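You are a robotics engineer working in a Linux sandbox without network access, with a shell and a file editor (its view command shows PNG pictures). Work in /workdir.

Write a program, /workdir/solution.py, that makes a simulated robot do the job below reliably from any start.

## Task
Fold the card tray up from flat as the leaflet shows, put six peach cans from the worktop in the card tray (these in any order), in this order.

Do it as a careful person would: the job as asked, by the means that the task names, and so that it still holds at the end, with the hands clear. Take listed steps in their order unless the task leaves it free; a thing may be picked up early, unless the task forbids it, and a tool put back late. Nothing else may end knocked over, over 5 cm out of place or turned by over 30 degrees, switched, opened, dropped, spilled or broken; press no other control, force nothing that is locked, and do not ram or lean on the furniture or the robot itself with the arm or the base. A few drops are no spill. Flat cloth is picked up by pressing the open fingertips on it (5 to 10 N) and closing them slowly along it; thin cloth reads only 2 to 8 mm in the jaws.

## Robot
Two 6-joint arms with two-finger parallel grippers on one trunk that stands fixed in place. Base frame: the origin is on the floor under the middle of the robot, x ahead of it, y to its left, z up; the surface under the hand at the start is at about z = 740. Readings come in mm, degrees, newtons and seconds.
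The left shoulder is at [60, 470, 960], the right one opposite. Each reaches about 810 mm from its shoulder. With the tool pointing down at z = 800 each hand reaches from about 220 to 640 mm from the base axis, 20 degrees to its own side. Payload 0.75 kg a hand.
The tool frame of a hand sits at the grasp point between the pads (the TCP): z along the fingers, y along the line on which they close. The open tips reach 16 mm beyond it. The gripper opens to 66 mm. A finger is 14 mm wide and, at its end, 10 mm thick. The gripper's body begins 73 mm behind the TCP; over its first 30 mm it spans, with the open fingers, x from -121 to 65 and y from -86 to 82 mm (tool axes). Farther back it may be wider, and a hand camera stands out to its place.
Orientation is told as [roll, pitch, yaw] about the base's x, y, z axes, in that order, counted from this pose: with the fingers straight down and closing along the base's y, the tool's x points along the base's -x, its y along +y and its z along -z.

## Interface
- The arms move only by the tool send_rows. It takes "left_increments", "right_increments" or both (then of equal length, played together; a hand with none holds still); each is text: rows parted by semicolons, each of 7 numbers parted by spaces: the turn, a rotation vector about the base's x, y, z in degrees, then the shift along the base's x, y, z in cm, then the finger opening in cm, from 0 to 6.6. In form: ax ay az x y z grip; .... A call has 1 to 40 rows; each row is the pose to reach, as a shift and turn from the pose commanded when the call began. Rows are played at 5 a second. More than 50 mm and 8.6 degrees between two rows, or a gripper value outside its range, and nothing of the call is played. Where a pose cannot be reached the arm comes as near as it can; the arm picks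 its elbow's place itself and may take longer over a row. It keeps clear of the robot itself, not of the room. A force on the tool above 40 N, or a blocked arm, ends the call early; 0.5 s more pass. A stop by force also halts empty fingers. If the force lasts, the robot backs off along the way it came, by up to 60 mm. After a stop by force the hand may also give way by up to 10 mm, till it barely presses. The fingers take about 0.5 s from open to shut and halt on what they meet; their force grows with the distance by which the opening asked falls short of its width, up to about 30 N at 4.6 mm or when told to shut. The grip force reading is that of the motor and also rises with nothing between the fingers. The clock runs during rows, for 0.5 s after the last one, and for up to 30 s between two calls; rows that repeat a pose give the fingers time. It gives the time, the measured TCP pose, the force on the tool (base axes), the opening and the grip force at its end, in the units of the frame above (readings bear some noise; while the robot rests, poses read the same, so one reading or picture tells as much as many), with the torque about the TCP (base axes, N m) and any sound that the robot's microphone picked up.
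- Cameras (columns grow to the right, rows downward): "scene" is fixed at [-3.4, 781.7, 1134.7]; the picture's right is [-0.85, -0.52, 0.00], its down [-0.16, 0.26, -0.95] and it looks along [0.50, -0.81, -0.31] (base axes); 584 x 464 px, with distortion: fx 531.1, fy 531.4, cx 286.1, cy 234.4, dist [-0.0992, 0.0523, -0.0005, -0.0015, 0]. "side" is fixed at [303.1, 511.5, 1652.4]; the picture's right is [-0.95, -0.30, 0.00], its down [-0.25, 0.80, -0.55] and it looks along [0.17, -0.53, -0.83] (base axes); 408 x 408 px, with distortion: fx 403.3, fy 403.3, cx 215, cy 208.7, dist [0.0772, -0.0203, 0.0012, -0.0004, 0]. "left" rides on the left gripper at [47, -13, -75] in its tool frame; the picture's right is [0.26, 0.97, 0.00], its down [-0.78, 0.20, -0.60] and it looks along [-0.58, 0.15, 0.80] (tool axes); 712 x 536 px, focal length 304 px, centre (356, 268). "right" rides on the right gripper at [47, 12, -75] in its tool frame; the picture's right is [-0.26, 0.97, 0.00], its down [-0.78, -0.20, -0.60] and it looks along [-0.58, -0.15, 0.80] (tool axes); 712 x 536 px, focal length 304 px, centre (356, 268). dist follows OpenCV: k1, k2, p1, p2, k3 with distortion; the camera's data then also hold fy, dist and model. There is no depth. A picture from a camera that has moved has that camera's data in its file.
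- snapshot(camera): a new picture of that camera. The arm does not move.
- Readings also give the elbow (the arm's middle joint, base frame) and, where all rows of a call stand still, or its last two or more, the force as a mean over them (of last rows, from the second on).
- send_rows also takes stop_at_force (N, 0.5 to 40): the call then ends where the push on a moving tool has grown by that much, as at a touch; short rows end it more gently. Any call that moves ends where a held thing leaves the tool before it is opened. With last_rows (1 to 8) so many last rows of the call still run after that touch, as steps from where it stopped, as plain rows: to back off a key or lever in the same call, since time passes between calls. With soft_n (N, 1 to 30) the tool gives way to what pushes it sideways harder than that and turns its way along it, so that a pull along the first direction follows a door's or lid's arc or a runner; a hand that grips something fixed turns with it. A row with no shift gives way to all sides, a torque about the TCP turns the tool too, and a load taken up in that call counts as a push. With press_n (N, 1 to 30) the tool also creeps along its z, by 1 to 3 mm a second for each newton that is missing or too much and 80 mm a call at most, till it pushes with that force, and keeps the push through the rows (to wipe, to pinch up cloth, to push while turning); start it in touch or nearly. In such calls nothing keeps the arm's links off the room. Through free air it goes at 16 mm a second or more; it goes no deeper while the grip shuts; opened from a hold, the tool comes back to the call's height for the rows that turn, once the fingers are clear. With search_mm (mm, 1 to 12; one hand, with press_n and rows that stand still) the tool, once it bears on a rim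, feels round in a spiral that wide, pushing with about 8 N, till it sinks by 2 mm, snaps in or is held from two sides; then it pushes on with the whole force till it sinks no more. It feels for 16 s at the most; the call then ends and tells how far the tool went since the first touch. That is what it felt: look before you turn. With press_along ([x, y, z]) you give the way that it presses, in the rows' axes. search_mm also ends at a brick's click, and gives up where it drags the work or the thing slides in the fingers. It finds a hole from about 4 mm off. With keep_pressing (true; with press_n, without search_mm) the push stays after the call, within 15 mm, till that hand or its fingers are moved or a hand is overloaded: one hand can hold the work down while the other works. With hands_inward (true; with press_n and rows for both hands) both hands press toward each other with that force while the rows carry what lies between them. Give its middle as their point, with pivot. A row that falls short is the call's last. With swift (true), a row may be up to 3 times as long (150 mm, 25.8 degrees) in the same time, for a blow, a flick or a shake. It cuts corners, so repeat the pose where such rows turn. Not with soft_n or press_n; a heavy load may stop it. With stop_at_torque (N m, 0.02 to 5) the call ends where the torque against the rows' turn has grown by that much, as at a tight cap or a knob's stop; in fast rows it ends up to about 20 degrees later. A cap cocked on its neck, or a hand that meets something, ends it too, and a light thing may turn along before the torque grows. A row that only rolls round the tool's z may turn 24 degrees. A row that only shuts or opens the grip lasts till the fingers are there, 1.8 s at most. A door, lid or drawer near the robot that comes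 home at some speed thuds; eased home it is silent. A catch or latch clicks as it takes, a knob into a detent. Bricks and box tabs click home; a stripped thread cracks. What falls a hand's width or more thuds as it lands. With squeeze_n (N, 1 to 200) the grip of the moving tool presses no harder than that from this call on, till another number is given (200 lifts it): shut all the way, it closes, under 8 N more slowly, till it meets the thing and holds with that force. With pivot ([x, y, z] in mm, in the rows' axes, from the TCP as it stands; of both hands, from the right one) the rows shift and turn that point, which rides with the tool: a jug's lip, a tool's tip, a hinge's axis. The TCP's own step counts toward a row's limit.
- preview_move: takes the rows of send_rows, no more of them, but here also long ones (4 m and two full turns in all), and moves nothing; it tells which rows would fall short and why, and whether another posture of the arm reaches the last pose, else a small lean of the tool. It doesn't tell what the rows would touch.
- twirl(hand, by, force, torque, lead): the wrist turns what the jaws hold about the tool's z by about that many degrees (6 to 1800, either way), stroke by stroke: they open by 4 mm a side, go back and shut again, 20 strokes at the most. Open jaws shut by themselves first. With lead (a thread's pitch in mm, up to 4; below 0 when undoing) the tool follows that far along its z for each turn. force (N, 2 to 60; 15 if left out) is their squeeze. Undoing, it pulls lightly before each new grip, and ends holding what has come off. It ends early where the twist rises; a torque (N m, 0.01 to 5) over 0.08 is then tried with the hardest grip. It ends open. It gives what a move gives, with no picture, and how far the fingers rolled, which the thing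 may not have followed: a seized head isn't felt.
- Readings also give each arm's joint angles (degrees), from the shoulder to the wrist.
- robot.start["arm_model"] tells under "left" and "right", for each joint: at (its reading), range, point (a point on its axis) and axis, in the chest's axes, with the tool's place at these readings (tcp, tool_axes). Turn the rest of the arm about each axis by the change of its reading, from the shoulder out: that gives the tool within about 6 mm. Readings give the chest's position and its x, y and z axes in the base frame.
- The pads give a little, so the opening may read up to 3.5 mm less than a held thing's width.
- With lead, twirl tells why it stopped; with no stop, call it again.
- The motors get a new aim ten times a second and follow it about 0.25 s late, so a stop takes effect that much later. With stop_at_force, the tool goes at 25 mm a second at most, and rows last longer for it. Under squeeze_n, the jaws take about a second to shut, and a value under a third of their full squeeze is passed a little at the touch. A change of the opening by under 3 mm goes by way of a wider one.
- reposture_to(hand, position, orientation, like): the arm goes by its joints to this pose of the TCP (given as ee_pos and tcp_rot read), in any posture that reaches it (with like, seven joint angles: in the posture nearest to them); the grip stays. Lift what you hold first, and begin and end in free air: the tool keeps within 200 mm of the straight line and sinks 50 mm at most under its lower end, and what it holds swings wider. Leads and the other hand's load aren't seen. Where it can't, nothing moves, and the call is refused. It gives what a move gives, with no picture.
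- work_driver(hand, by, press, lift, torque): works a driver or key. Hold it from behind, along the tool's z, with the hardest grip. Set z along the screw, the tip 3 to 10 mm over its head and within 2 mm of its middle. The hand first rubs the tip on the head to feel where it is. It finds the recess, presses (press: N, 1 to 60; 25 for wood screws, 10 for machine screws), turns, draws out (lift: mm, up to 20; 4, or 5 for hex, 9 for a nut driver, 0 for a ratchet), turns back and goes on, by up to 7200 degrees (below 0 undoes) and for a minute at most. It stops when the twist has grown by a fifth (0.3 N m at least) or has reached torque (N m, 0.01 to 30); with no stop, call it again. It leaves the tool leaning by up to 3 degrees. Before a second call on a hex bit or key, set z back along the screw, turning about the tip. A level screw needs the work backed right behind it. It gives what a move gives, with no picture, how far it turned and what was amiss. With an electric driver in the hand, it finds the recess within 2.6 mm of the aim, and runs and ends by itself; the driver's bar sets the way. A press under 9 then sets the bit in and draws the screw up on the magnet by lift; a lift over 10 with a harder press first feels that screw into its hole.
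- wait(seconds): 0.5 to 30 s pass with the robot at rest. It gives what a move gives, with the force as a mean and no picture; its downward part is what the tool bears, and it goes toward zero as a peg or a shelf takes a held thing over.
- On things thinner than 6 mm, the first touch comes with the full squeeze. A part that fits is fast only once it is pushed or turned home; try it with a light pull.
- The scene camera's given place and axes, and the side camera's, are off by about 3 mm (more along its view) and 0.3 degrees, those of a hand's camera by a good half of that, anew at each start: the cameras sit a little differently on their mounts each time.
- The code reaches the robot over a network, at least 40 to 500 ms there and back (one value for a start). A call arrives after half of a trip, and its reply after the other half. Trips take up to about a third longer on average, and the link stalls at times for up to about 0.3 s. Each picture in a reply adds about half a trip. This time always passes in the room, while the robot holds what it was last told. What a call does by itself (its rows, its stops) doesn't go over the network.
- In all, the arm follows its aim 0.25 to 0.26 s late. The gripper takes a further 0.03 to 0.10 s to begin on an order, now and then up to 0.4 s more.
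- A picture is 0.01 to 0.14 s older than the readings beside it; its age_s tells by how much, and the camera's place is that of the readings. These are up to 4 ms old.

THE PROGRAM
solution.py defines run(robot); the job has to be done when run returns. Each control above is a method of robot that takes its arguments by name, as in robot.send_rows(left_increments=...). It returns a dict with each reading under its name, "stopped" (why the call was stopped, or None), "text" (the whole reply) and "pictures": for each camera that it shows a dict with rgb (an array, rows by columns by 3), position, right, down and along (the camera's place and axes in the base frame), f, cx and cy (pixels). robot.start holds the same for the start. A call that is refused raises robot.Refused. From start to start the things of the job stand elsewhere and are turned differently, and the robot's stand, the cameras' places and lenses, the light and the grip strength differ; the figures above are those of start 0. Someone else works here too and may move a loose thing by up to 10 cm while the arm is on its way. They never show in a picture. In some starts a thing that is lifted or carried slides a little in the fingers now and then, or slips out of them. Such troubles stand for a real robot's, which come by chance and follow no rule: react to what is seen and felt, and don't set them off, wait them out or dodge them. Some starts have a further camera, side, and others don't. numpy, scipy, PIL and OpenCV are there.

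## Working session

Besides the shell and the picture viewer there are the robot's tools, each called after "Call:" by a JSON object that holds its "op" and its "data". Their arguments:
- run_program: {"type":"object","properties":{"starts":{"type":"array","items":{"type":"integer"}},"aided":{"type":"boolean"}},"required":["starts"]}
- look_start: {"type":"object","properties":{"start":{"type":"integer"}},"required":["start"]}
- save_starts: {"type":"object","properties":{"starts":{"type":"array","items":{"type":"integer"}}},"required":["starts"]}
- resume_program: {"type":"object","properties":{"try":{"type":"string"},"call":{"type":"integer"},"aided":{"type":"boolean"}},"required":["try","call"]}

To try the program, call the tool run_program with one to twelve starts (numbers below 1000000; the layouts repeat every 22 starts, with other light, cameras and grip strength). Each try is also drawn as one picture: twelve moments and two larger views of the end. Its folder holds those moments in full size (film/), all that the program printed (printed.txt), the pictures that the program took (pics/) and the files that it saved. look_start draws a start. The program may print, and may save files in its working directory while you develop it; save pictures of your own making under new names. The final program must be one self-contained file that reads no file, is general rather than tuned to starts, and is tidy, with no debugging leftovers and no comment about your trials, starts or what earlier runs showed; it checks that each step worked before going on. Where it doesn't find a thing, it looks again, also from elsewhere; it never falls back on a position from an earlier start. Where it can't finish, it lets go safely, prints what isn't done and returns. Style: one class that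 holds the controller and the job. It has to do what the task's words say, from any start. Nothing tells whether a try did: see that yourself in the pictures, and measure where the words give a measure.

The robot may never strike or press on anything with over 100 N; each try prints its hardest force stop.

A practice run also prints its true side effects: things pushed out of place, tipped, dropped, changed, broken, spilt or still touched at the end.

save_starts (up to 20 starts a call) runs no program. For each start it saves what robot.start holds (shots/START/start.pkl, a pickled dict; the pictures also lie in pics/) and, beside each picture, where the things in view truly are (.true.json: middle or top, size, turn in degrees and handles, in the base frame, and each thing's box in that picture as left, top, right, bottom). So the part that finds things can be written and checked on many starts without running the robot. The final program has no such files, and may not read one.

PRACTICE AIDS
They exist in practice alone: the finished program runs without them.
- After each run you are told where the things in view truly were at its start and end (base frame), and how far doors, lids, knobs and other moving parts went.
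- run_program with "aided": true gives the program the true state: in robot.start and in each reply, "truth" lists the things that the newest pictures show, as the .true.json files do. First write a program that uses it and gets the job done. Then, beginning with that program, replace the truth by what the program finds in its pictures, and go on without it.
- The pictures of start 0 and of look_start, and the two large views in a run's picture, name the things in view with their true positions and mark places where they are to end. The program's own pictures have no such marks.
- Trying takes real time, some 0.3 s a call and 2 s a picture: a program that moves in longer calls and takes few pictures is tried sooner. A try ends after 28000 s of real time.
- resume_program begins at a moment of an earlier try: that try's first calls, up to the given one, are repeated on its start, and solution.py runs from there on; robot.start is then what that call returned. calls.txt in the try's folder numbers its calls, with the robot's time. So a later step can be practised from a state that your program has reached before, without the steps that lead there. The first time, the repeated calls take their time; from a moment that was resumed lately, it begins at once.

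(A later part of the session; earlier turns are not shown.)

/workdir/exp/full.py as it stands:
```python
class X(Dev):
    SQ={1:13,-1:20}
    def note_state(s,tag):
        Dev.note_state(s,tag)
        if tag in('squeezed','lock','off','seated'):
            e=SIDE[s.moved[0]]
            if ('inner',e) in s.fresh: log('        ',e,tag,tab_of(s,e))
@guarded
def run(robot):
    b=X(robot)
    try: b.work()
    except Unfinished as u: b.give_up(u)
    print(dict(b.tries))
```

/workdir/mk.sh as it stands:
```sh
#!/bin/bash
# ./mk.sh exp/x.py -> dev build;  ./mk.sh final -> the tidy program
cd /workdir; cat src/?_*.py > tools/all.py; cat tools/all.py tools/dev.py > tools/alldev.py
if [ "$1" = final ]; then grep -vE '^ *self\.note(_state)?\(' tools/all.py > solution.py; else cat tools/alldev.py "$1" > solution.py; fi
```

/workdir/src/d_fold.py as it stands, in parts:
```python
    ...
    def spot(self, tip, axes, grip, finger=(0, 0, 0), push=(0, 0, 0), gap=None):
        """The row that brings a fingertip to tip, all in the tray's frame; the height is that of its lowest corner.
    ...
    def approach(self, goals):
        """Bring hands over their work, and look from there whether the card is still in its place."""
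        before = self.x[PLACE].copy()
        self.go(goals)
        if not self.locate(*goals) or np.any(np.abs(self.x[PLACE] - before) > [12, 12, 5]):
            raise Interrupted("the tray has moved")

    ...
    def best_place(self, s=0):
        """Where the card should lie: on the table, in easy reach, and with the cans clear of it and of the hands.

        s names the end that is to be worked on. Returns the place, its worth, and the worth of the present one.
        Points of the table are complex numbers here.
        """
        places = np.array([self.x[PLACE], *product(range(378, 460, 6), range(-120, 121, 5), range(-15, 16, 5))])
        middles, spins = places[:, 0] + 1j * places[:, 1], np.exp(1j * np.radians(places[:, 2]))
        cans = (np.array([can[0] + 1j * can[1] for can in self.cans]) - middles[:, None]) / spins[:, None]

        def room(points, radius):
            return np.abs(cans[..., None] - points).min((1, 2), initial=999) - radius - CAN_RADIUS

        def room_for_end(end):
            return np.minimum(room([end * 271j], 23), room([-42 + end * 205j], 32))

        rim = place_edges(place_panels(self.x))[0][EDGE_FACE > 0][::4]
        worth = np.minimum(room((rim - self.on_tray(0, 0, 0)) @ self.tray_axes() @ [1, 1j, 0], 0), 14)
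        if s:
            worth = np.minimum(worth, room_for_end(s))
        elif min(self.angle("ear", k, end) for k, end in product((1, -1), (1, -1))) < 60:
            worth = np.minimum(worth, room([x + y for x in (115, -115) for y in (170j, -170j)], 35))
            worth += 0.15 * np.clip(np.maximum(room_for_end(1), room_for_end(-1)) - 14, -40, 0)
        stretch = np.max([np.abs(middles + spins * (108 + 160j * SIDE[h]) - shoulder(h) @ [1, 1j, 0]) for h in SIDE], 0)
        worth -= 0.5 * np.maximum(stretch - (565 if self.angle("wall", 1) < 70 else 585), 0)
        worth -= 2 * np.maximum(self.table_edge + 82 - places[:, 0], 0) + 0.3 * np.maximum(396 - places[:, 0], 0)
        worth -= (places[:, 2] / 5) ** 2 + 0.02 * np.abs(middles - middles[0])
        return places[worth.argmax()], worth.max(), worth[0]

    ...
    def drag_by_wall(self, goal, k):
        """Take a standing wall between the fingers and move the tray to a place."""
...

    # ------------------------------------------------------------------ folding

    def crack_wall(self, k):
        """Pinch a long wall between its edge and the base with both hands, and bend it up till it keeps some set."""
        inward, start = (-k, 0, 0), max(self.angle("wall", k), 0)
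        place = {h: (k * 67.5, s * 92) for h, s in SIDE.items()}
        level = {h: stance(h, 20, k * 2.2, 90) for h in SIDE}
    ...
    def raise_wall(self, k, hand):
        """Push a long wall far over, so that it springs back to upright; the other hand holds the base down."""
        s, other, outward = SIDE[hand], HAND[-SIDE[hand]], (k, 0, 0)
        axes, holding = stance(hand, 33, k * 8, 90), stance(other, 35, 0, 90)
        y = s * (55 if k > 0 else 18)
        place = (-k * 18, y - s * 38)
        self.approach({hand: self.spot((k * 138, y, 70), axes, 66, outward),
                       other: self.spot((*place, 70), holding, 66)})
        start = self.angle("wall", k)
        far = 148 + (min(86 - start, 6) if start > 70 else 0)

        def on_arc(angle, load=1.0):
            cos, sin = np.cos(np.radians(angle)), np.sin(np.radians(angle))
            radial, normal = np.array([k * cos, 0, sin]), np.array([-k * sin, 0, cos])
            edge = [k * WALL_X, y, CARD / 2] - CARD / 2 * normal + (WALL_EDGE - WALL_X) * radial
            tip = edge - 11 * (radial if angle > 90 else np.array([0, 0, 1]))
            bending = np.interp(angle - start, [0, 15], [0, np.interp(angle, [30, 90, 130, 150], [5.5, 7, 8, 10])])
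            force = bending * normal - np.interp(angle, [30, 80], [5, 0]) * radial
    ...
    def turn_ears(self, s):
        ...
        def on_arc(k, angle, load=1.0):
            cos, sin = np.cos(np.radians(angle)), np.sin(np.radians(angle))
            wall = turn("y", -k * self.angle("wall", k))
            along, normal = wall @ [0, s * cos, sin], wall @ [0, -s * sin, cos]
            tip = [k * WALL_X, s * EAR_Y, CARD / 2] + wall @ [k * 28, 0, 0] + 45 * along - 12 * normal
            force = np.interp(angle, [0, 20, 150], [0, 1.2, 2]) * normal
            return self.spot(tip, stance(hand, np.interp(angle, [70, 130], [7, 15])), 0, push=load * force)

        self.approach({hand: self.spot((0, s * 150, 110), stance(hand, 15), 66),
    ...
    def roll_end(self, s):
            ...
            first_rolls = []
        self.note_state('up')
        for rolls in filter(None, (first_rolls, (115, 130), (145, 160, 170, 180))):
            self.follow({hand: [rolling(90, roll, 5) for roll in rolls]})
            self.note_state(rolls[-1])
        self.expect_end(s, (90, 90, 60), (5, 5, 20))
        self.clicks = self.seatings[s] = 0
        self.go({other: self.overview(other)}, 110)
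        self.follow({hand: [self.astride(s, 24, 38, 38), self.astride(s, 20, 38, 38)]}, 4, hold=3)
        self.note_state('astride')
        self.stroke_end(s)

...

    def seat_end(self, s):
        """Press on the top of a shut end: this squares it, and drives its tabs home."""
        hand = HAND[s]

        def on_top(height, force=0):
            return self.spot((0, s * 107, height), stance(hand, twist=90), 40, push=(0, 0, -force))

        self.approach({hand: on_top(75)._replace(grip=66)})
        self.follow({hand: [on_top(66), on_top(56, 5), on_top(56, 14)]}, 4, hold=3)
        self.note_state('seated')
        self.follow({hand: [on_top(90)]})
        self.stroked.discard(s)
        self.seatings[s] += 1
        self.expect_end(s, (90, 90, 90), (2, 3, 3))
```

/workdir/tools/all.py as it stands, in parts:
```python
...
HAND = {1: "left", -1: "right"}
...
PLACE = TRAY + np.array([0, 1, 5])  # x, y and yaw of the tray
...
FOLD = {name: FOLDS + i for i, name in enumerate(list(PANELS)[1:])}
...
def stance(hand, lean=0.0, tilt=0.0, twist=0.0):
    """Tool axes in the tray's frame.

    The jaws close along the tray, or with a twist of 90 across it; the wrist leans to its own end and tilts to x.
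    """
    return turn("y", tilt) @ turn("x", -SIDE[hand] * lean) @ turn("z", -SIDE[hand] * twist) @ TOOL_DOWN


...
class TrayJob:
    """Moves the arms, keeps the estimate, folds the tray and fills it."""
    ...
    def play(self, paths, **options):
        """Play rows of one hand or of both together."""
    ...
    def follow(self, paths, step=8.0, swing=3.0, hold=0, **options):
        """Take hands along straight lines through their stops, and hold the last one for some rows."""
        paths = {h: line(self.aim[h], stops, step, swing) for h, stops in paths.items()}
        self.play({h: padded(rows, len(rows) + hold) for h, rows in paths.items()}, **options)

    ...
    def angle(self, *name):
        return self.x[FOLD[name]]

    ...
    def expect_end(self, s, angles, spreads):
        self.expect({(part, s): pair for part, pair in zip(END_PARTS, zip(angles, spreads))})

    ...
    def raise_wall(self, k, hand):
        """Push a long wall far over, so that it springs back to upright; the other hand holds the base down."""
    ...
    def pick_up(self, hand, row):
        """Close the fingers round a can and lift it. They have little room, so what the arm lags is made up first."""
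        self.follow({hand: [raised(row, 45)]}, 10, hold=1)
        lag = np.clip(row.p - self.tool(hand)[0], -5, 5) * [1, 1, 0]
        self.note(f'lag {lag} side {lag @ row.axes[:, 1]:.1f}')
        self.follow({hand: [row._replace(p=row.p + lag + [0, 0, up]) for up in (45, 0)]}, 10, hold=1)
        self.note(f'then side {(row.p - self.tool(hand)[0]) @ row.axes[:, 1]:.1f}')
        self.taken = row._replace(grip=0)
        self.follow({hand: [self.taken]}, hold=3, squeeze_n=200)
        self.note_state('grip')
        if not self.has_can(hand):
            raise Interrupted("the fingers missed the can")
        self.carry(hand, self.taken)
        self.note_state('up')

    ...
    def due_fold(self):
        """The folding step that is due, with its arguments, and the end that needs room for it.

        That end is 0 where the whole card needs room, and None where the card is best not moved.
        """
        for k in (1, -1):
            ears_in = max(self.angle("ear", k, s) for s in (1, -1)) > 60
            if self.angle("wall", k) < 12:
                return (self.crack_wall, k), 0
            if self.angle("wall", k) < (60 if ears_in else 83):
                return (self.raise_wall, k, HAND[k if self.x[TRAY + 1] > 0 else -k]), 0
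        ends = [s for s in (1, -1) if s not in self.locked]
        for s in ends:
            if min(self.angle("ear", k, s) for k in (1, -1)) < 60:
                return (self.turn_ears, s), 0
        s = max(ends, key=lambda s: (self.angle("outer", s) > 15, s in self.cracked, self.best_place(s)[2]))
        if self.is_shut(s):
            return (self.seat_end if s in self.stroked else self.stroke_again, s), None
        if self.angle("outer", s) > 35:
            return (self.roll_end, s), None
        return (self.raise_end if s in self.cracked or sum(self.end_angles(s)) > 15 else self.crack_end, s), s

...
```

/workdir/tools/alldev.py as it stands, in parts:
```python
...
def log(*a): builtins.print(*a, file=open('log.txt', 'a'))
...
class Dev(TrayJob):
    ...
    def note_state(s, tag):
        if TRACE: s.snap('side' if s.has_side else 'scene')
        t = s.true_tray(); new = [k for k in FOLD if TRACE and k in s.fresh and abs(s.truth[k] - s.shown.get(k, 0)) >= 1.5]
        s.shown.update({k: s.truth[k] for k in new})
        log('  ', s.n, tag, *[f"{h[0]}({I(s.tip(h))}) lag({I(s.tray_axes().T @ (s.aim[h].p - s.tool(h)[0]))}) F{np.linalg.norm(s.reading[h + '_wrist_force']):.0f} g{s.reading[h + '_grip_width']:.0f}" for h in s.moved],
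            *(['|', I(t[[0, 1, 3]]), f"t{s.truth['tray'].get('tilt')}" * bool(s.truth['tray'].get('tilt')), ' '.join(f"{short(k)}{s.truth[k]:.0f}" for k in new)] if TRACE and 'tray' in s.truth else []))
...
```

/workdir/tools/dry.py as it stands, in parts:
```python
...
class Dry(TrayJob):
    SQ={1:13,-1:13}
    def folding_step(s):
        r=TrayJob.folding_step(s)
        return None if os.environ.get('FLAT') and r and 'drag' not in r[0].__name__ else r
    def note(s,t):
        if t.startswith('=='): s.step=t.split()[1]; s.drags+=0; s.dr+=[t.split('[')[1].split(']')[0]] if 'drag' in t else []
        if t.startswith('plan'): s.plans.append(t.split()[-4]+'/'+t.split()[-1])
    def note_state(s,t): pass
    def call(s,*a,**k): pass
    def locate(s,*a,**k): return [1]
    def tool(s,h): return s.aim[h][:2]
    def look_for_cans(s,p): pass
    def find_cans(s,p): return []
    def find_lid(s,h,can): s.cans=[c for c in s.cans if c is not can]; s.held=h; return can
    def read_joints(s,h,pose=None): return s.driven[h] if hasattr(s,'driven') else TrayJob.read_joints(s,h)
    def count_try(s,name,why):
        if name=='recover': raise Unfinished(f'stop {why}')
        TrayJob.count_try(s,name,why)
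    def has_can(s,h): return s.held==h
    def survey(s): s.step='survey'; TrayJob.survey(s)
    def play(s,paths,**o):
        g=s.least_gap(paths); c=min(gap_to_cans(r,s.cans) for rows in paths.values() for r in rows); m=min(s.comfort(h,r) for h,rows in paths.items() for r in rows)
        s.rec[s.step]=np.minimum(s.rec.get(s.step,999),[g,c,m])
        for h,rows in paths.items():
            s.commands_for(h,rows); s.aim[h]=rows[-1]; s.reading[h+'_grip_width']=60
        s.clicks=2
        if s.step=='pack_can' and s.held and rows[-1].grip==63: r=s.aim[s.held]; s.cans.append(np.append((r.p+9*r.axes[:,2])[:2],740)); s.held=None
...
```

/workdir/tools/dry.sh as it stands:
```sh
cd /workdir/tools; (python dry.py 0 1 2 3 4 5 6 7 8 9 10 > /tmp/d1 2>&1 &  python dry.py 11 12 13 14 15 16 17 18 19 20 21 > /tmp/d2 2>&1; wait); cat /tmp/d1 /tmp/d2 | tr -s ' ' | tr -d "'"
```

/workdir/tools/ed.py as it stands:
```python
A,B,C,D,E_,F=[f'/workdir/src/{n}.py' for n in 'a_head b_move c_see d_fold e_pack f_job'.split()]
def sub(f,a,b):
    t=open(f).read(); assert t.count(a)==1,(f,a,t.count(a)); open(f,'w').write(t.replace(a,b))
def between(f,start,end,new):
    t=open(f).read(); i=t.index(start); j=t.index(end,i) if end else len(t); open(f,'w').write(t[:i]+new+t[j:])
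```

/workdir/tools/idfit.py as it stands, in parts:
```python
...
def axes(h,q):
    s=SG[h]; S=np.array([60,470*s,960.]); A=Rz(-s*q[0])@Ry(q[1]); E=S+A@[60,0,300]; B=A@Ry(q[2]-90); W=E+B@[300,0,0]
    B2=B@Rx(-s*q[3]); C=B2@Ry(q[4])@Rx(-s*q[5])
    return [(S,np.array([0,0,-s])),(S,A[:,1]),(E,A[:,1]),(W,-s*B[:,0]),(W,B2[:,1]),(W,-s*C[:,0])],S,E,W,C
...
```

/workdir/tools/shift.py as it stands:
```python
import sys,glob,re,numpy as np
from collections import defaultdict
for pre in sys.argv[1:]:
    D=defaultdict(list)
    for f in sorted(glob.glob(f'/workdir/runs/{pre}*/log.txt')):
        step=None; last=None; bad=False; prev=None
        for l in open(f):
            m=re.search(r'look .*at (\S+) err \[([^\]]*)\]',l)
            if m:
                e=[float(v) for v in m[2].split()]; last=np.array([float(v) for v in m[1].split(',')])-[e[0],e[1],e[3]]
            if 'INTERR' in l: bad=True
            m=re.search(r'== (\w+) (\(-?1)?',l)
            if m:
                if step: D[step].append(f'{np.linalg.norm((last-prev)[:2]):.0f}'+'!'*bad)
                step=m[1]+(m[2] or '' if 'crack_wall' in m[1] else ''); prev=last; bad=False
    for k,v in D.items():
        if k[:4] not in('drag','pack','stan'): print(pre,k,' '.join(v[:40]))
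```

Call:
{"op": "run_program", "data": {"starts": [136], "aided": true}}

```text
start 136: the program ran to its end; ended at 1529 s after 748 calls; force stops 0; side effects: none; picture: runs/064_start136/film.png
truly, at the start (base frame, mm): card tray middle [513.0, -46.0, 741.0], turned 97.0 degrees; peach can middle [437.0, -318.0, 785.0], turned -84.0 degrees; card tray inside top [509.0, -46.0, 743.0], turned 97.0 degrees; peach can middle [547.0, -321.0, 785.0], turned -149.0 degrees; peach can middle [431.0, 282.0, 785.0], turned -114.0 degrees; peach can middle [404.0, -398.0, 785.0], turned -110.0 degrees; peach can middle [510.0, 266.0, 785.0], turned -89.0 degrees; peach can middle [644.0, 276.0, 785.0], turned -53.0 degrees; card tray left back ear middle [429.0, -201.0, 741.0], turned to 0.0 degrees (shut 90.0, open 0.0); card tray back wall middle [411.0, -57.0, 741.0], turned to 0.0 degrees (shut 90.0, open 0.0); card tray left wall top middle [533.0, -214.0, 741.0], turned to 0.0 degrees (shut 90.0, open 0.0); card tray left outer wall middle [529.0, -185.0, 741.0], turned to 0.0 degrees (shut 90.0, open 0.0); card tray left inner wall middle [536.0, -243.0, 741.0], turned to 0.0 degrees (shut 90.0, open 0.0); card tray left front ear middle [631.0, -177.0, 741.0], turned to 0.0 degrees (shut 90.0, open 0.0); card tray right back ear middle [395.0, 86.0, 741.0], turned to 0.0 degrees (shut 90.0, open 0.0); card tray front wall middle [616.0, -34.0, 741.0], turned to 0.0 degrees (shut 90.0, open 0.0)
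truly, at the end (base frame, mm): card tray middle [433.0, -59.0, 741.0], turned 94.0 degrees; peach can middle [470.0, -55.0, 788.0], turned -70.0 degrees; card tray inside top [429.0, -59.0, 743.0], turned 94.0 degrees; peach can middle [395.0, -60.0, 788.0], turned 159.0 degrees; peach can middle [474.0, -123.0, 788.0], turned -46.0 degrees; peach can middle [463.0, 9.0, 788.0], turned -164.0 degrees; peach can middle [400.0, -129.0, 788.0], turned -114.0 degrees; peach can middle [392.0, 4.0, 788.0], turned -87.0 degrees; card tray right wall top middle [425.0, 51.0, 795.0], turned to 88.5 degrees (shut 90.0, open 0.0); card tray left wall top middle [441.0, -169.0, 795.0], turned to 88.5 degrees (shut 90.0, open 0.0); card tray right outer wall middle [425.0, 54.0, 768.0], turned to 89.5 degrees (shut 90.0, open 0.0); card tray right inner wall middle [426.0, 47.0, 769.0], turned to 90.7 degrees (shut 90.0, open 0.0); card tray left outer wall middle [441.0, -172.0, 768.0], turned to 89.5 degrees (shut 90.0, open 0.0); card tray left inner wall middle [441.0, -165.0, 769.0], turned to 90.7 degrees (shut 90.0, open 0.0); tank lid middle [453.0, -624.0, 760.0], turned -90.0 degrees
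truly, parts that move: card tray left back ear turns from 90 (shut) to 0 (open) degrees: 0 at the start, -32.5 to 149.1 on the way, 89.6 at the end; card tray back wall turns from 90 (shut) to 0 (open) degrees: 0 at the start, 0 to 147.8 on the way, 89.3 at the end; card tray left wall top turns from 90 (shut) to 0 (open) degrees: 0 at the start, 0 to 98.9 on the way, 88.5 at the end; card tray left outer wall turns from 90 (shut) to 0 (open) degrees: 0 at the start, -0.2 to 90.5 on the way, 89.5 at the end; card tray left inner wall turns from 90 (shut) to 0 (open) degrees: 0 at the start, 0 to 111.5 on the way, 90.7 at the end; card tray left front ear turns from 90 (shut) to 0 (open) degrees: 0 at the start, -73.8 to 148.5 on the way, 89.6 at the end; card tray right back ear turns from 90 (shut) to 0 (open) degrees: 0 at the start, -32.5 to 146.8 on the way, 89.6 at the end; card tray front wall turns from 90 (shut) to 0 (open) degrees: 0 at the start, 0 to 159.4 on the way, 89.1 at the end
{'drag_flat': 1, 'crack_wall': 4, 'raise_wall': 2, 'drag_by_wall': 4, 'turn_ears': 9, 'recover': 7, 'crack_end': 2, 'raise_end': 2, 'roll_end': 2, 'seat_end': 4, 'stroke_again': 2, 'pack_can': 6}
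```

```bash
cd /workdir; cat > tools/lg.sh <<'E'
#!/bin/bash
# lg.sh RUN from to : compact log
grep -vE 'STATE|place ' /workdir/runs/$1*/log.txt | awk -v a=$2 -v b=$3 '{n=($1=="!!"||$1=="??")?$2:$1} /tab /{if(on)print; next} {on=(n+0>=a && n+0<=b)} on' | sed -E 's/ +/ /g; s/look True //' | cut -c1-${4:-135}
E
chmod +x tools/lg.sh; grep -E '==|INTERR|tab |heard|side' runs/064*/log.txt | cut -c1-100 | sed -E 's/ +/ /g'; python tools/shift.py 064
```

```text
25 == drag_flat (array([432., 0., 0.]),)
45 == crack_wall (1,)
63 == crack_wall (1,)
81 == raise_wall (1, 'right')
103 == crack_wall (-1,)
121 == crack_wall (-1,)
139 == raise_wall (-1, 'right')
161 == drag_by_wall (array([432., 5., -5.]), -1)
173 == turn_ears (1,)
178 INTERRUPTED the left arm cannot reach [561. 118. 825.]
186 == turn_ears (1,)
191 INTERRUPTED the left arm cannot reach [561. 118. 825.]
199 == turn_ears (1,)
204 INTERRUPTED the left arm cannot reach [560. 118. 825.]
212 == turn_ears (1,)
217 INTERRUPTED the left arm cannot reach [559. 117. 825.]
225 == turn_ears (1,)
230 INTERRUPTED the left arm cannot reach [559. 117. 825.]
238 == turn_ears (1,)
243 INTERRUPTED the left arm cannot reach [558. 116. 825.]
251 == turn_ears (1,)
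264 INTERRUPTED the tray has moved
272 == drag_by_wall (array([432., 5., -5.]), -1)
284 == turn_ears (1,)
309 == turn_ears (-1,)
334 == drag_by_wall (array([432., 5., -5.]), -1)
346 == crack_end (-1,)
363 == raise_end (-1,)
383 == roll_end (-1,)
 -1 squeezed tab -12.6/-0.52
 -1 lock tab -11.8/-0.43
 -1 off tab -1.4/-0.16
412 == seat_end (-1,)
 -1 seated tab -1.4/-0.13
422 == stroke_again (-1,)
 -1 squeezed tab 0.5/-0.26
 !! 430 ['heard: click, click']
 -1 lock tab 0.5/1.03
 -1 off tab -0.7/0.98
438 == seat_end (-1,)
 -1 seated tab -0.7/2.02
448 == drag_by_wall (array([432., -50., 5.]), -1)
460 == crack_end (1,)
477 == raise_end (1,)
497 == roll_end (1,)
 1 squeezed tab -10.9/-0.51
 1 lock tab -10.6/-0.45
 1 off tab -0.9/-0.17
526 == seat_end (1,)
 1 seated tab -1.0/-0.14
536 == stroke_again (1,)
 1 squeezed tab 0.5/-0.26
 !! 544 ['heard: click, click']
 1 lock tab 0.5/1.03
 1 off tab -0.7/0.98
552 == seat_end (1,)
 1 seated tab -0.7/2.01
568 == pack_can (array([ 402. , -399. , 740.3]),)
571 lag [ 0.7 1.3 -0. ] side 1.2
572 then side -1.3
598 == pack_can (array([432. , 279. , 740.3]),)
601 lag [ 0.1 -0.9 -0. ] side -0.8
602 then side -0.5
628 == pack_can (array([ 435. , -321. , 740.3]),)
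631 lag [ 1.3 2. -0. ] side 1.4
632 then side -1.4
658 == pack_can (array([513. , 264. , 740.3]),)
661 lag [-0.3 -0.5 -0. ] side -0.3
662 then side -0.9
688 == pack_can (array([ 546. , -324. , 740.2]),)
691 lag [-0.3 1.4 -0. ] side 1.5
692 then side -1.2
718 == pack_can (array([645. , 273. , 740.2]),)
721 lag [-0.5 -1. -0. ] side -1.1
722 then side 0.1
064 crack_wall(1 1 2
064 raise_wall 9 9
064 crack_wall(-1 4 4
064 turn_ears 0! 1! 2! 1! 1! 1! 18! 6 8
064 crack_end 2 2
064 raise_end 4 3
064 roll_end 8 8
064 seat_end 2 2 2 3
064 stroke_again 8 6
```

```bash
cd /workdir; tools/lg.sh 064 251 334 150; python tools/shift.py 056 061 | grep -E 'ears|raise_wall'
```

```text
251 at 427,3,-5 err [ 0.3 -2.1 0.3 -0.3] W+96/95 W-88/88 E++-41 E-+-10/-16 E+--41/-41 E---1/-16
251 == turn_ears (1,)
255 at 427,3,-5 err [ 0.3 -1.8 0.3 -0.3] W+96/95 W-88/88 E++-41/-42 E-+-10/-16 E+--41
 259 ear l(70,121,32) lag(-31,-40,-4) F18 g0 | 423,6,-3 t1 W+106 E++22 O+-5 T+2 I+3
264 at 412,11,2 err [ 0.9 -1.8 0.4 -0.6] W+91/91 W-88/88 E++5/4 E-+-10/-16 E+--41 E---14
264 INTERRUPTED the tray has moved
272 at 411,11,2 err [ 0.3 -2.2 0.4 -0.7] W+91 W-88/88 E++5/4 E-+-10/-16 E+--41 E---14/-16
272 == drag_by_wall (array([432., 5., -5.]), -1)
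275 at 411,11,2 err [ 0.1 -2.5 0.4 -0.6] W+91/91 W-88/88 E++5/4 E-+-10/-16 E+--41 E---15/-16
 279 dragged l(-51,43,29) lag(0,-0,1) F7 g2 | 431,7,-5 t1 W+91 E++4 O+0
284 at 432,4,-5 err [ 0.6 -2.8 0.4 -0. ] W+91 W-88/88 E++5/4 E-+-10/-16 E+--41/-41 E---15/-16
284 == turn_ears (1,)
288 at 432,5,-5 err [ 0.8 -2.4 0.4 -0. ] W+91/91 W-88/88 E++5/4 E-+-10/-16 E+--41 E---15
 292 ear l(42,80,33) lag(-2,-0,-2) F10 g0 | 431,7,-5 E++147
297 at 432,4,-5 err [ 1.3 -2.9 0.4 0.2] W+89/89 W-88/88 E++86/86 E-+-10/-16 I+2/1 E+--41 E---15
 300 ear l(-44,79,31) lag(2,1,1) F6 g0 | 431,7,-5 W+89 W-87 E++86 E-+147
305 at 432,4,-5 err [ 0.7 -3.1 0.4 0.1] W+89/89 W-84/84 E++86/86 E-+85/86 I+2/1 E+--41 E---15
309 at 430,2,-5 err [ 2.6 0.1 0.4 -0.1] W+90/89 W-84/84 E++85/86 E-+84/86 I+2 E+--41/-41 E---15/-16
309 == turn_ears (-1,)
313 at 429,1,-5 err [ 1.7 -0.6 0.4 -0.2] W+90/89 W-84/84 E++85/86 E-+83/86 I+2 E+--41 E---15
 317 ear r(44,-81,34) lag(-2,1,-2) F8 g0 | 427,2,-5 W+91 W-84 E-+86 E+-148
322 at 428,0,-5 err [ 0.8 -1.6 0.4 -0.2] W+89/89 W-84/84 E++85/86 E-+83/86 I+2 E+-85 E---15/-16
 325 ear r(-47,-80,34) lag(3,0,0) F7 g0 | 426,2,-5 W+89 W-87 E+-87 E--149
330 at 427,0,-5 err [ 1.1 -1.8 0.4 -0.1] W+90/89 W-84/83 E++85/86 E-+83/85 I+2 E+-85/87 E--86
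334 at 425,3,-5 err [ 2.6 -4.5 0.4 -0.7] W+90 W-83/83 E++85/86 E-+84/85 I+2 E+-85/87 E--85/87
334 == drag_by_wall (array([432., 5., -5.]), -1)
056 raise_wall 9 10 9 9 10 9 9 10 9 10 10 9 8 9 8 8 9 10 9 10
056 turn_ears 3 3 4 3 2 4 3 2 1 4 4 4 5 3 3 3 3 2 4 3
061 raise_wall 7 9 9 10! 8 8 7 9 7 10 8 9 9 10 9 7 9 9
061 turn_ears 23 3 2 4 2 4 6 3 3 3 19! 11 2 3 1 4 4 4
```

```bash
cd /workdir; python - <<'E'
import sys; sys.path.insert(0,'tools')
from ed import *
sub(D,'''        worth -= 2 * np.maximum(self.table_edge + 82 - places[:, 0], 0) + 0.3 * np.maximum(396 - places[:, 0], 0)
''','''        worth -= np.maximum(self.table_edge + 82 - places[:, 0], 0) * (2 if self.angle("wall", -1) < 70 else 0.7)
        worth -= 0.3 * np.maximum(396 - places[:, 0], 0)
''')
sub(D,'far = 148 + (min','far = (144 if k > 0 else 148) + (min')
sub(D,'''            return self.spot(tip, stance(hand, np.interp(angle, [70, 130], [7, 15])), 0, push=load * force)
''','''            axes = stance(hand, np.interp(angle, [70, 130], [7, 15]), np.interp(angle, [-60, 20], [-10, 0]) * (k > 0))
            return self.spot(tip, axes, 0, push=load * force)
''')
sub(D,'''    # ------------------------------------------------------------------ folding
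''','''    # ------------------------------------------------------------------ folding

    def square_wall(self, k):
        """Pinch a wall that leans inward, for its ears would jam on the end flaps."""
        self.drag_by_wall(self.x[PLACE], k)
''')
sub(F,'''        ends = [s for s in (1, -1) if s not in self.locked]
        for s in ends:
            if min(self.angle("ear", k, s) for k in (1, -1)) < 60:
                return (self.turn_ears, s), 0
''','''        ends = [s for s in (1, -1) if s not in self.locked]
        ears = [(k, s) for s in ends for k in (1, -1) if self.angle("ear", k, s) < 60]
        for k, _ in ears:
            if self.angle("wall", k) > 92.5 and self.tries["square_wall"] < 4:
                return (self.square_wall, k), 0
        if ears:
            return (self.turn_ears, ears[0][1]), 0
''')
between(D,'''        self.follow({hand: [self.astride(s, 24, 38, 38)''','    def seat_end','''        self.follow({hand: [self.astride(s, 20, 38, 38), self.astride(s, 12, 38, 38)]}, 4, hold=3)
        self.note_state('astride')
        self.stroke_end(s, (12, 20))

    def astride(self, s, height, grip, gap=10, force=0):
        """The row that has a finger on either side of a rolled end."""
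        return self.spot((0, s * 113, height), stance(HAND[s]), grip, (0, s, 0), (0, 0, -force), gap)

    def stroke_end(self, s, heights):
        """Squeeze a rolled end and slide the fingers slowly down it, till they have drawn its tabs into their slots.

        Only a low squeeze brings the tabs up to the slots, but a stroke from higher up draws them for longer.
        """
        hand = HAND[s]
        for height in heights:
            self.follow({hand: [self.astride(s, height, self.aim[hand].grip, 14)]}, 4, hold=1)
            self.follow({hand: [self.astride(s, height, 0, 14)]}, hold=3)
            self.note_state('squeezed')
            self.follow({hand: [self.aim[hand]]}, hold=4, squeeze_n=16)
            self.play({hand: [self.astride(s, z, 0, force=min(0.7 * i, 9.9))
                              for i, z in enumerate(np.linspace(height, 1, 38))]})
            self.note_state('lock')
            self.follow({hand: [self.astride(s, 6, 0)] * 2 + [self.astride(s, 6, 24)] * 3}, 4, squeeze_n=200)
            if self.clicks >= 2:
                break
        self.follow({hand: [self.astride(s, 6, 66)] * 3 + [self.astride(s, 80, 66, -4)]}, 12)
        self.note_state('off')
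        self.stroked.add(s)
        self.expect_end(s, (90, 85, 95), (3, 5, 5))

    def stroke_again(self, s):
        """Stroke an end that is shut, but whose tabs were not heard to click."""
        self.approach({HAND[s]: self.astride(s, 80, 40)})
        self.stroke_end(s, (14, 20))

''')
sub(D,'''            self.follow({hand: [self.astride(s, height, self.aim[hand].grip, 14)]}, 4, hold=1)
''','''            self.follow({hand: [self.aim[hand]._replace(p=self.aim[hand].p + ...)]}, 4, hold=1)
''')
E
grep -n "def stroke_end" -B12 -A28 src/d_fold.py
```

```text
310-            self.note_state(rolls[-1])
311-        self.expect_end(s, (90, 90, 60), (5, 5, 20))
312-        self.clicks = self.seatings[s] = 0
313-        self.go({other: self.overview(other)}, 110)
314-        self.follow({hand: [self.astride(s, 20, 38, 38), self.astride(s, 12, 38, 38)]}, 4, hold=3)
315-        self.note_state('astride')
316-        self.stroke_end(s, (12, 20))
317-
318-    def astride(self, s, height, grip, gap=10, force=0):
319-        """The row that has a finger on either side of a rolled end."""
320-        return self.spot((0, s * 113, height), stance(HAND[s]), grip, (0, s, 0), (0, 0, -force), gap)
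321-
322:    def stroke_end(self, s, heights):
323-        """Squeeze a rolled end and slide the fingers slowly down it, till they have drawn its tabs into their slots.
324-
325-        Only a low squeeze brings the tabs up to the slots, but a stroke from higher up draws them for longer.
326-        """
327-        hand = HAND[s]
328-        for height in heights:
329-            self.follow({hand: [self.aim[hand]._replace(p=self.aim[hand].p + ...)]}, 4, hold=1)
330-            self.follow({hand: [self.astride(s, height, 0, 14)]}, hold=3)
331-            self.note_state('squeezed')
332-            self.follow({hand: [self.aim[hand]]}, hold=4, squeeze_n=16)
333-            self.play({hand: [self.astride(s, z, 0, force=min(0.7 * i, 9.9))
334-                              for i, z in enumerate(np.linspace(height, 1, 38))]})
335-            self.note_state('lock')
336-            self.follow({hand: [self.astride(s, 6, 0)] * 2 + [self.astride(s, 6, 24)] * 3}, 4, squeeze_n=200)
337-            if self.clicks >= 2:
338-                break
339-        self.follow({hand: [self.astride(s, 6, 66)] * 3 + [self.astride(s, 80, 66, -4)]}, 12)
340-        self.note_state('off')
341-        self.stroked.add(s)
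342-        self.expect_end(s, (90, 85, 95), (3, 5, 5))
343-
344-    def stroke_again(self, s):
345-        """Stroke an end that is shut, but whose tabs were not heard to click."""
346-        self.approach({HAND[s]: self.astride(s, 80, 40)})
347-        self.stroke_end(s, (14, 20))
348-
349-    def seat_end(self, s):
350-        """Press on the top of a shut end: this squares it, and drives its tabs home."""
```

```bash
cd /workdir; python - <<'E'
import sys; sys.path.insert(0,'tools')
from ed import *
between(D,'''        self.follow({hand: [self.astride(s, 20, 38, 38), self''','    def seat_end','''        self.stroke_end(s, 38)

    def astride(self, s, height, grip, gap=10, force=0):
        """The row that has a finger on either side of a rolled end."""
        return self.spot((0, s * 113, height), stance(HAND[s]), grip, (0, s, 0), (0, 0, -force), gap)

    def stroke_end(self, s, thickness):
        """Squeeze a rolled end and slide the fingers slowly down it, till they have drawn its tabs into their slots.

        Only a low squeeze brings the tabs up to the slots, but a second stroke from higher up draws them for longer.
        """
        hand = HAND[s]
        for height, grip, gap in ((12, 38, thickness), (20, 24, 10)):
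            self.follow({hand: [self.astride(s, z, grip, gap) for z in (20, height)]}, 4, hold=3)
            self.note_state('astride')
            self.follow({hand: [self.astride(s, height, 0, 14)]}, 4, hold=3)
            self.note_state('squeezed')
            self.follow({hand: [self.aim[hand]]}, hold=4, squeeze_n=16)
            self.play({hand: [self.astride(s, z, 0, force=min(0.7 * i, 9.9))
                              for i, z in enumerate(np.linspace(height, 1, 38))]})
            self.note_state('lock')
            self.follow({hand: [self.astride(s, 6, 0)]}, 4, hold=1)
            self.follow({hand: [self.astride(s, 6, 24)]}, hold=2, squeeze_n=200)
            if self.clicks >= 2:
                break
        self.follow({hand: [self.astride(s, 6, 66)] * 3 + [self.astride(s, 80, 66, -4)]}, 12)
        self.note_state('off')
        self.stroked.add(s)
        self.expect_end(s, (90, 85, 95), (3, 5, 5))

    def stroke_again(self, s):
        """Stroke an end that is shut, but whose tabs were not heard to click."""
        self.approach({HAND[s]: self.astride(s, 70, 66)})
        self.stroke_end(s, 10)

''')
between(E_,'''        lag = np.clip''','''        self.taken = row''','''        lag = (row.p - self.tool(hand)[0]) @ row.axes[:, 1]
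        aside = np.sign(lag) * np.clip(abs(lag) - 1.5, 0, 4) * row.axes[:, 1]
        self.follow({hand: [row._replace(p=row.p + aside + [0, 0, up]) for up in (45, 0)]}, 10, hold=1)
        self.note(f'side {lag:.1f} then {(row.p - self.tool(hand)[0]) @ row.axes[:, 1]:.1f}')
''')
t=open('tools/dry.py').read()
t=t.replace("    SQ={1:13,-1:13}\n","""    def raise_wall(s,k,h):
        TrayJob.raise_wall(s,k,h)
        for e in (1,-1): s.x[FOLD['ear',k,e]]=-45
        s.x[FOLD['wall',k]]=95 if k>0 else 88
""")
open('tools/dry.py','w').write(t)
E
sed -i '/SQ=/d' exp/full.py; ./mk.sh exp/full.py; tools/dry.sh
```

```text
bash: tools/dry.sh: Permission denied
```

```bash
cd /workdir; bash tools/dry.sh | cut -c1-200
```

```text
0 [486. -35. -8.] 303 420., -5., 0. 420., 10., 0. {drag_flat: [89, 87, 0], raise_wall: [5, 105, 4]} 13/30 14/0 14/10 14/10 15/10 15/10 
1 [392. -11. -29.] 250 402., -25., 5. 420., 40., 0. {drag_flat: [89, 18, -3], raise_wall: [5, 75, -1]} 13/30 14/0 14/20 14/10 15/10 15/10 
2 [374. -47. 13.] 250 396., -35., 0. 396., 25., 0. {drag_flat: [108, 49, 2], raise_wall: [5, 76, 2]} 14/10 13/10 14/10 14/10 15/10 15/10 
3 [488. 52. -8.] 303 420., 5., 0. 408., -5., 0. {drag_flat: [72, 75, 1], raise_wall: [5, 97, 4]} 13/20 14/0 14/10 14/10 15/10 15/10 
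4 [513. -46. 7.] 351 432., 0., 0. 432., 10., -5. 432., -50., 5. {drag_flat: [74, 65, 1], raise_wall: [5, 117, 4]} 14/10 13/30 14/10 14/20 15/10 13/20 
5 [395. -16. 17.] 250 396., -15., 0. 420., 40., 0. {drag_flat: [95, 58, 0], raise_wall: [5, 75, 1]} 13/30 14/0 13/20 14/10 15/10 14/20 
6 [428. -63. 13.] 294 402., -35., 5. 396., -100., 5. {drag_flat: [96, 56, 3], raise_wall: [5, 90, 0], raise_end: [58, 4, 22]} 12/40 15/0 14/10 13/30 14/10 14/20 
7 [496. 26. -1.] 294 414., 10., 0. 420., -15., 0. {raise_wall: [5, 93, 2]} 13/30 14/0 14/10 14/20 15/10 14/20 
8 [440. -47. 3.] 300 414., -15., 0. 396., -70., 0. {raise_wall: [5, 113, 1]} 14/0 13/20 14/10 14/20 14/10 12/30 
9 [405. -49. 10.] 250 444., 0., 0. {raise_wall: [5, 87, 1]} 13/30 13/10 14/10 14/20 14/10 15/10 
10 [394. -21. -5.] 207 396., -95., 5. {raise_wall: [5, 93, 5]} 14/0 13/30 14/0 13/20 14/20 14/10 
11 [497. -76. 30.] 303 402., -30., 5. 396., -70., 0. {drag_flat: [61, 48, 3], raise_wall: [5, 95, 0]} 13/30 15/0 14/20 14/10 15/10 12/30 
12 [477. -9. 17.] 303 420., -5., 0. 402., -45., 0. {drag_flat: [104, 69, 1], raise_wall: [5, 89, 4]} 13/30 15/0 14/20 15/10 13/20 13/20 
13 [440. -53. -18.] 250 414., -10., 0. 414., -40., 0. {drag_flat: [71, 56, -1], raise_wall: [5, 129, 3]} 13/10 13/10 14/10 14/20 15/10 14/10 
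14 [407. 50. -4.] 250 402., 30., 0. 402., -10., 0. {drag_flat: [103, 75, 4], raise_wall: [5, 49, 0]} 13/30 14/0 14/10 14/10 15/10 14/20 
15 [426. -37. 8.] 250 396., -65., 0. {raise_wall: [5, 109, 2]} 14/0 13/30 14/10 14/20 15/10 14/10 
16 [438. 41. -42.] 303 414., 15., 0. 432., 5., 0. {drag_flat: [78, 71, 4], raise_wall: [5, 99, 3]} 13/30 13/10 13/10 13/10 14/10 14/10 
17 [414. 36. -31.] 250 402., 30., 0. 396., -25., 0. {drag_flat: [91, 53, 3], raise_wall: [5, 41, 3]} 13/10 13/10 14/10 14/10 15/10 14/20 
18 [458. -38. 12.] 303 396., -35., 0. {drag_flat: [109, 87, 2], raise_wall: [5, 115, 2]} 13/30 14/0 14/10 14/20 15/10 13/20 
19 [495. -4. 1.] 250 396., -5., -5. 396., -70., 0. {drag_flat: [113, 53, -1], raise_wall: [5, 64, 5]} 14/0 13/20 14/20 15/10 14/10 13/20 
20 [501. -2. 1.] 294 420., -5., 0. 396., -70., 0. {raise_wall: [5, 100, 3]} 13/30 15/0 14/20 14/10 15/10 13/20 
21 [454. 61. -2.] 250 396., 35., 0. 396., -15., 0. {drag_flat: [101, 110, 5], raise_wall: [5, 71, 1]} 13/30 14/0 14/10 14/10 15/10 15/10 
```

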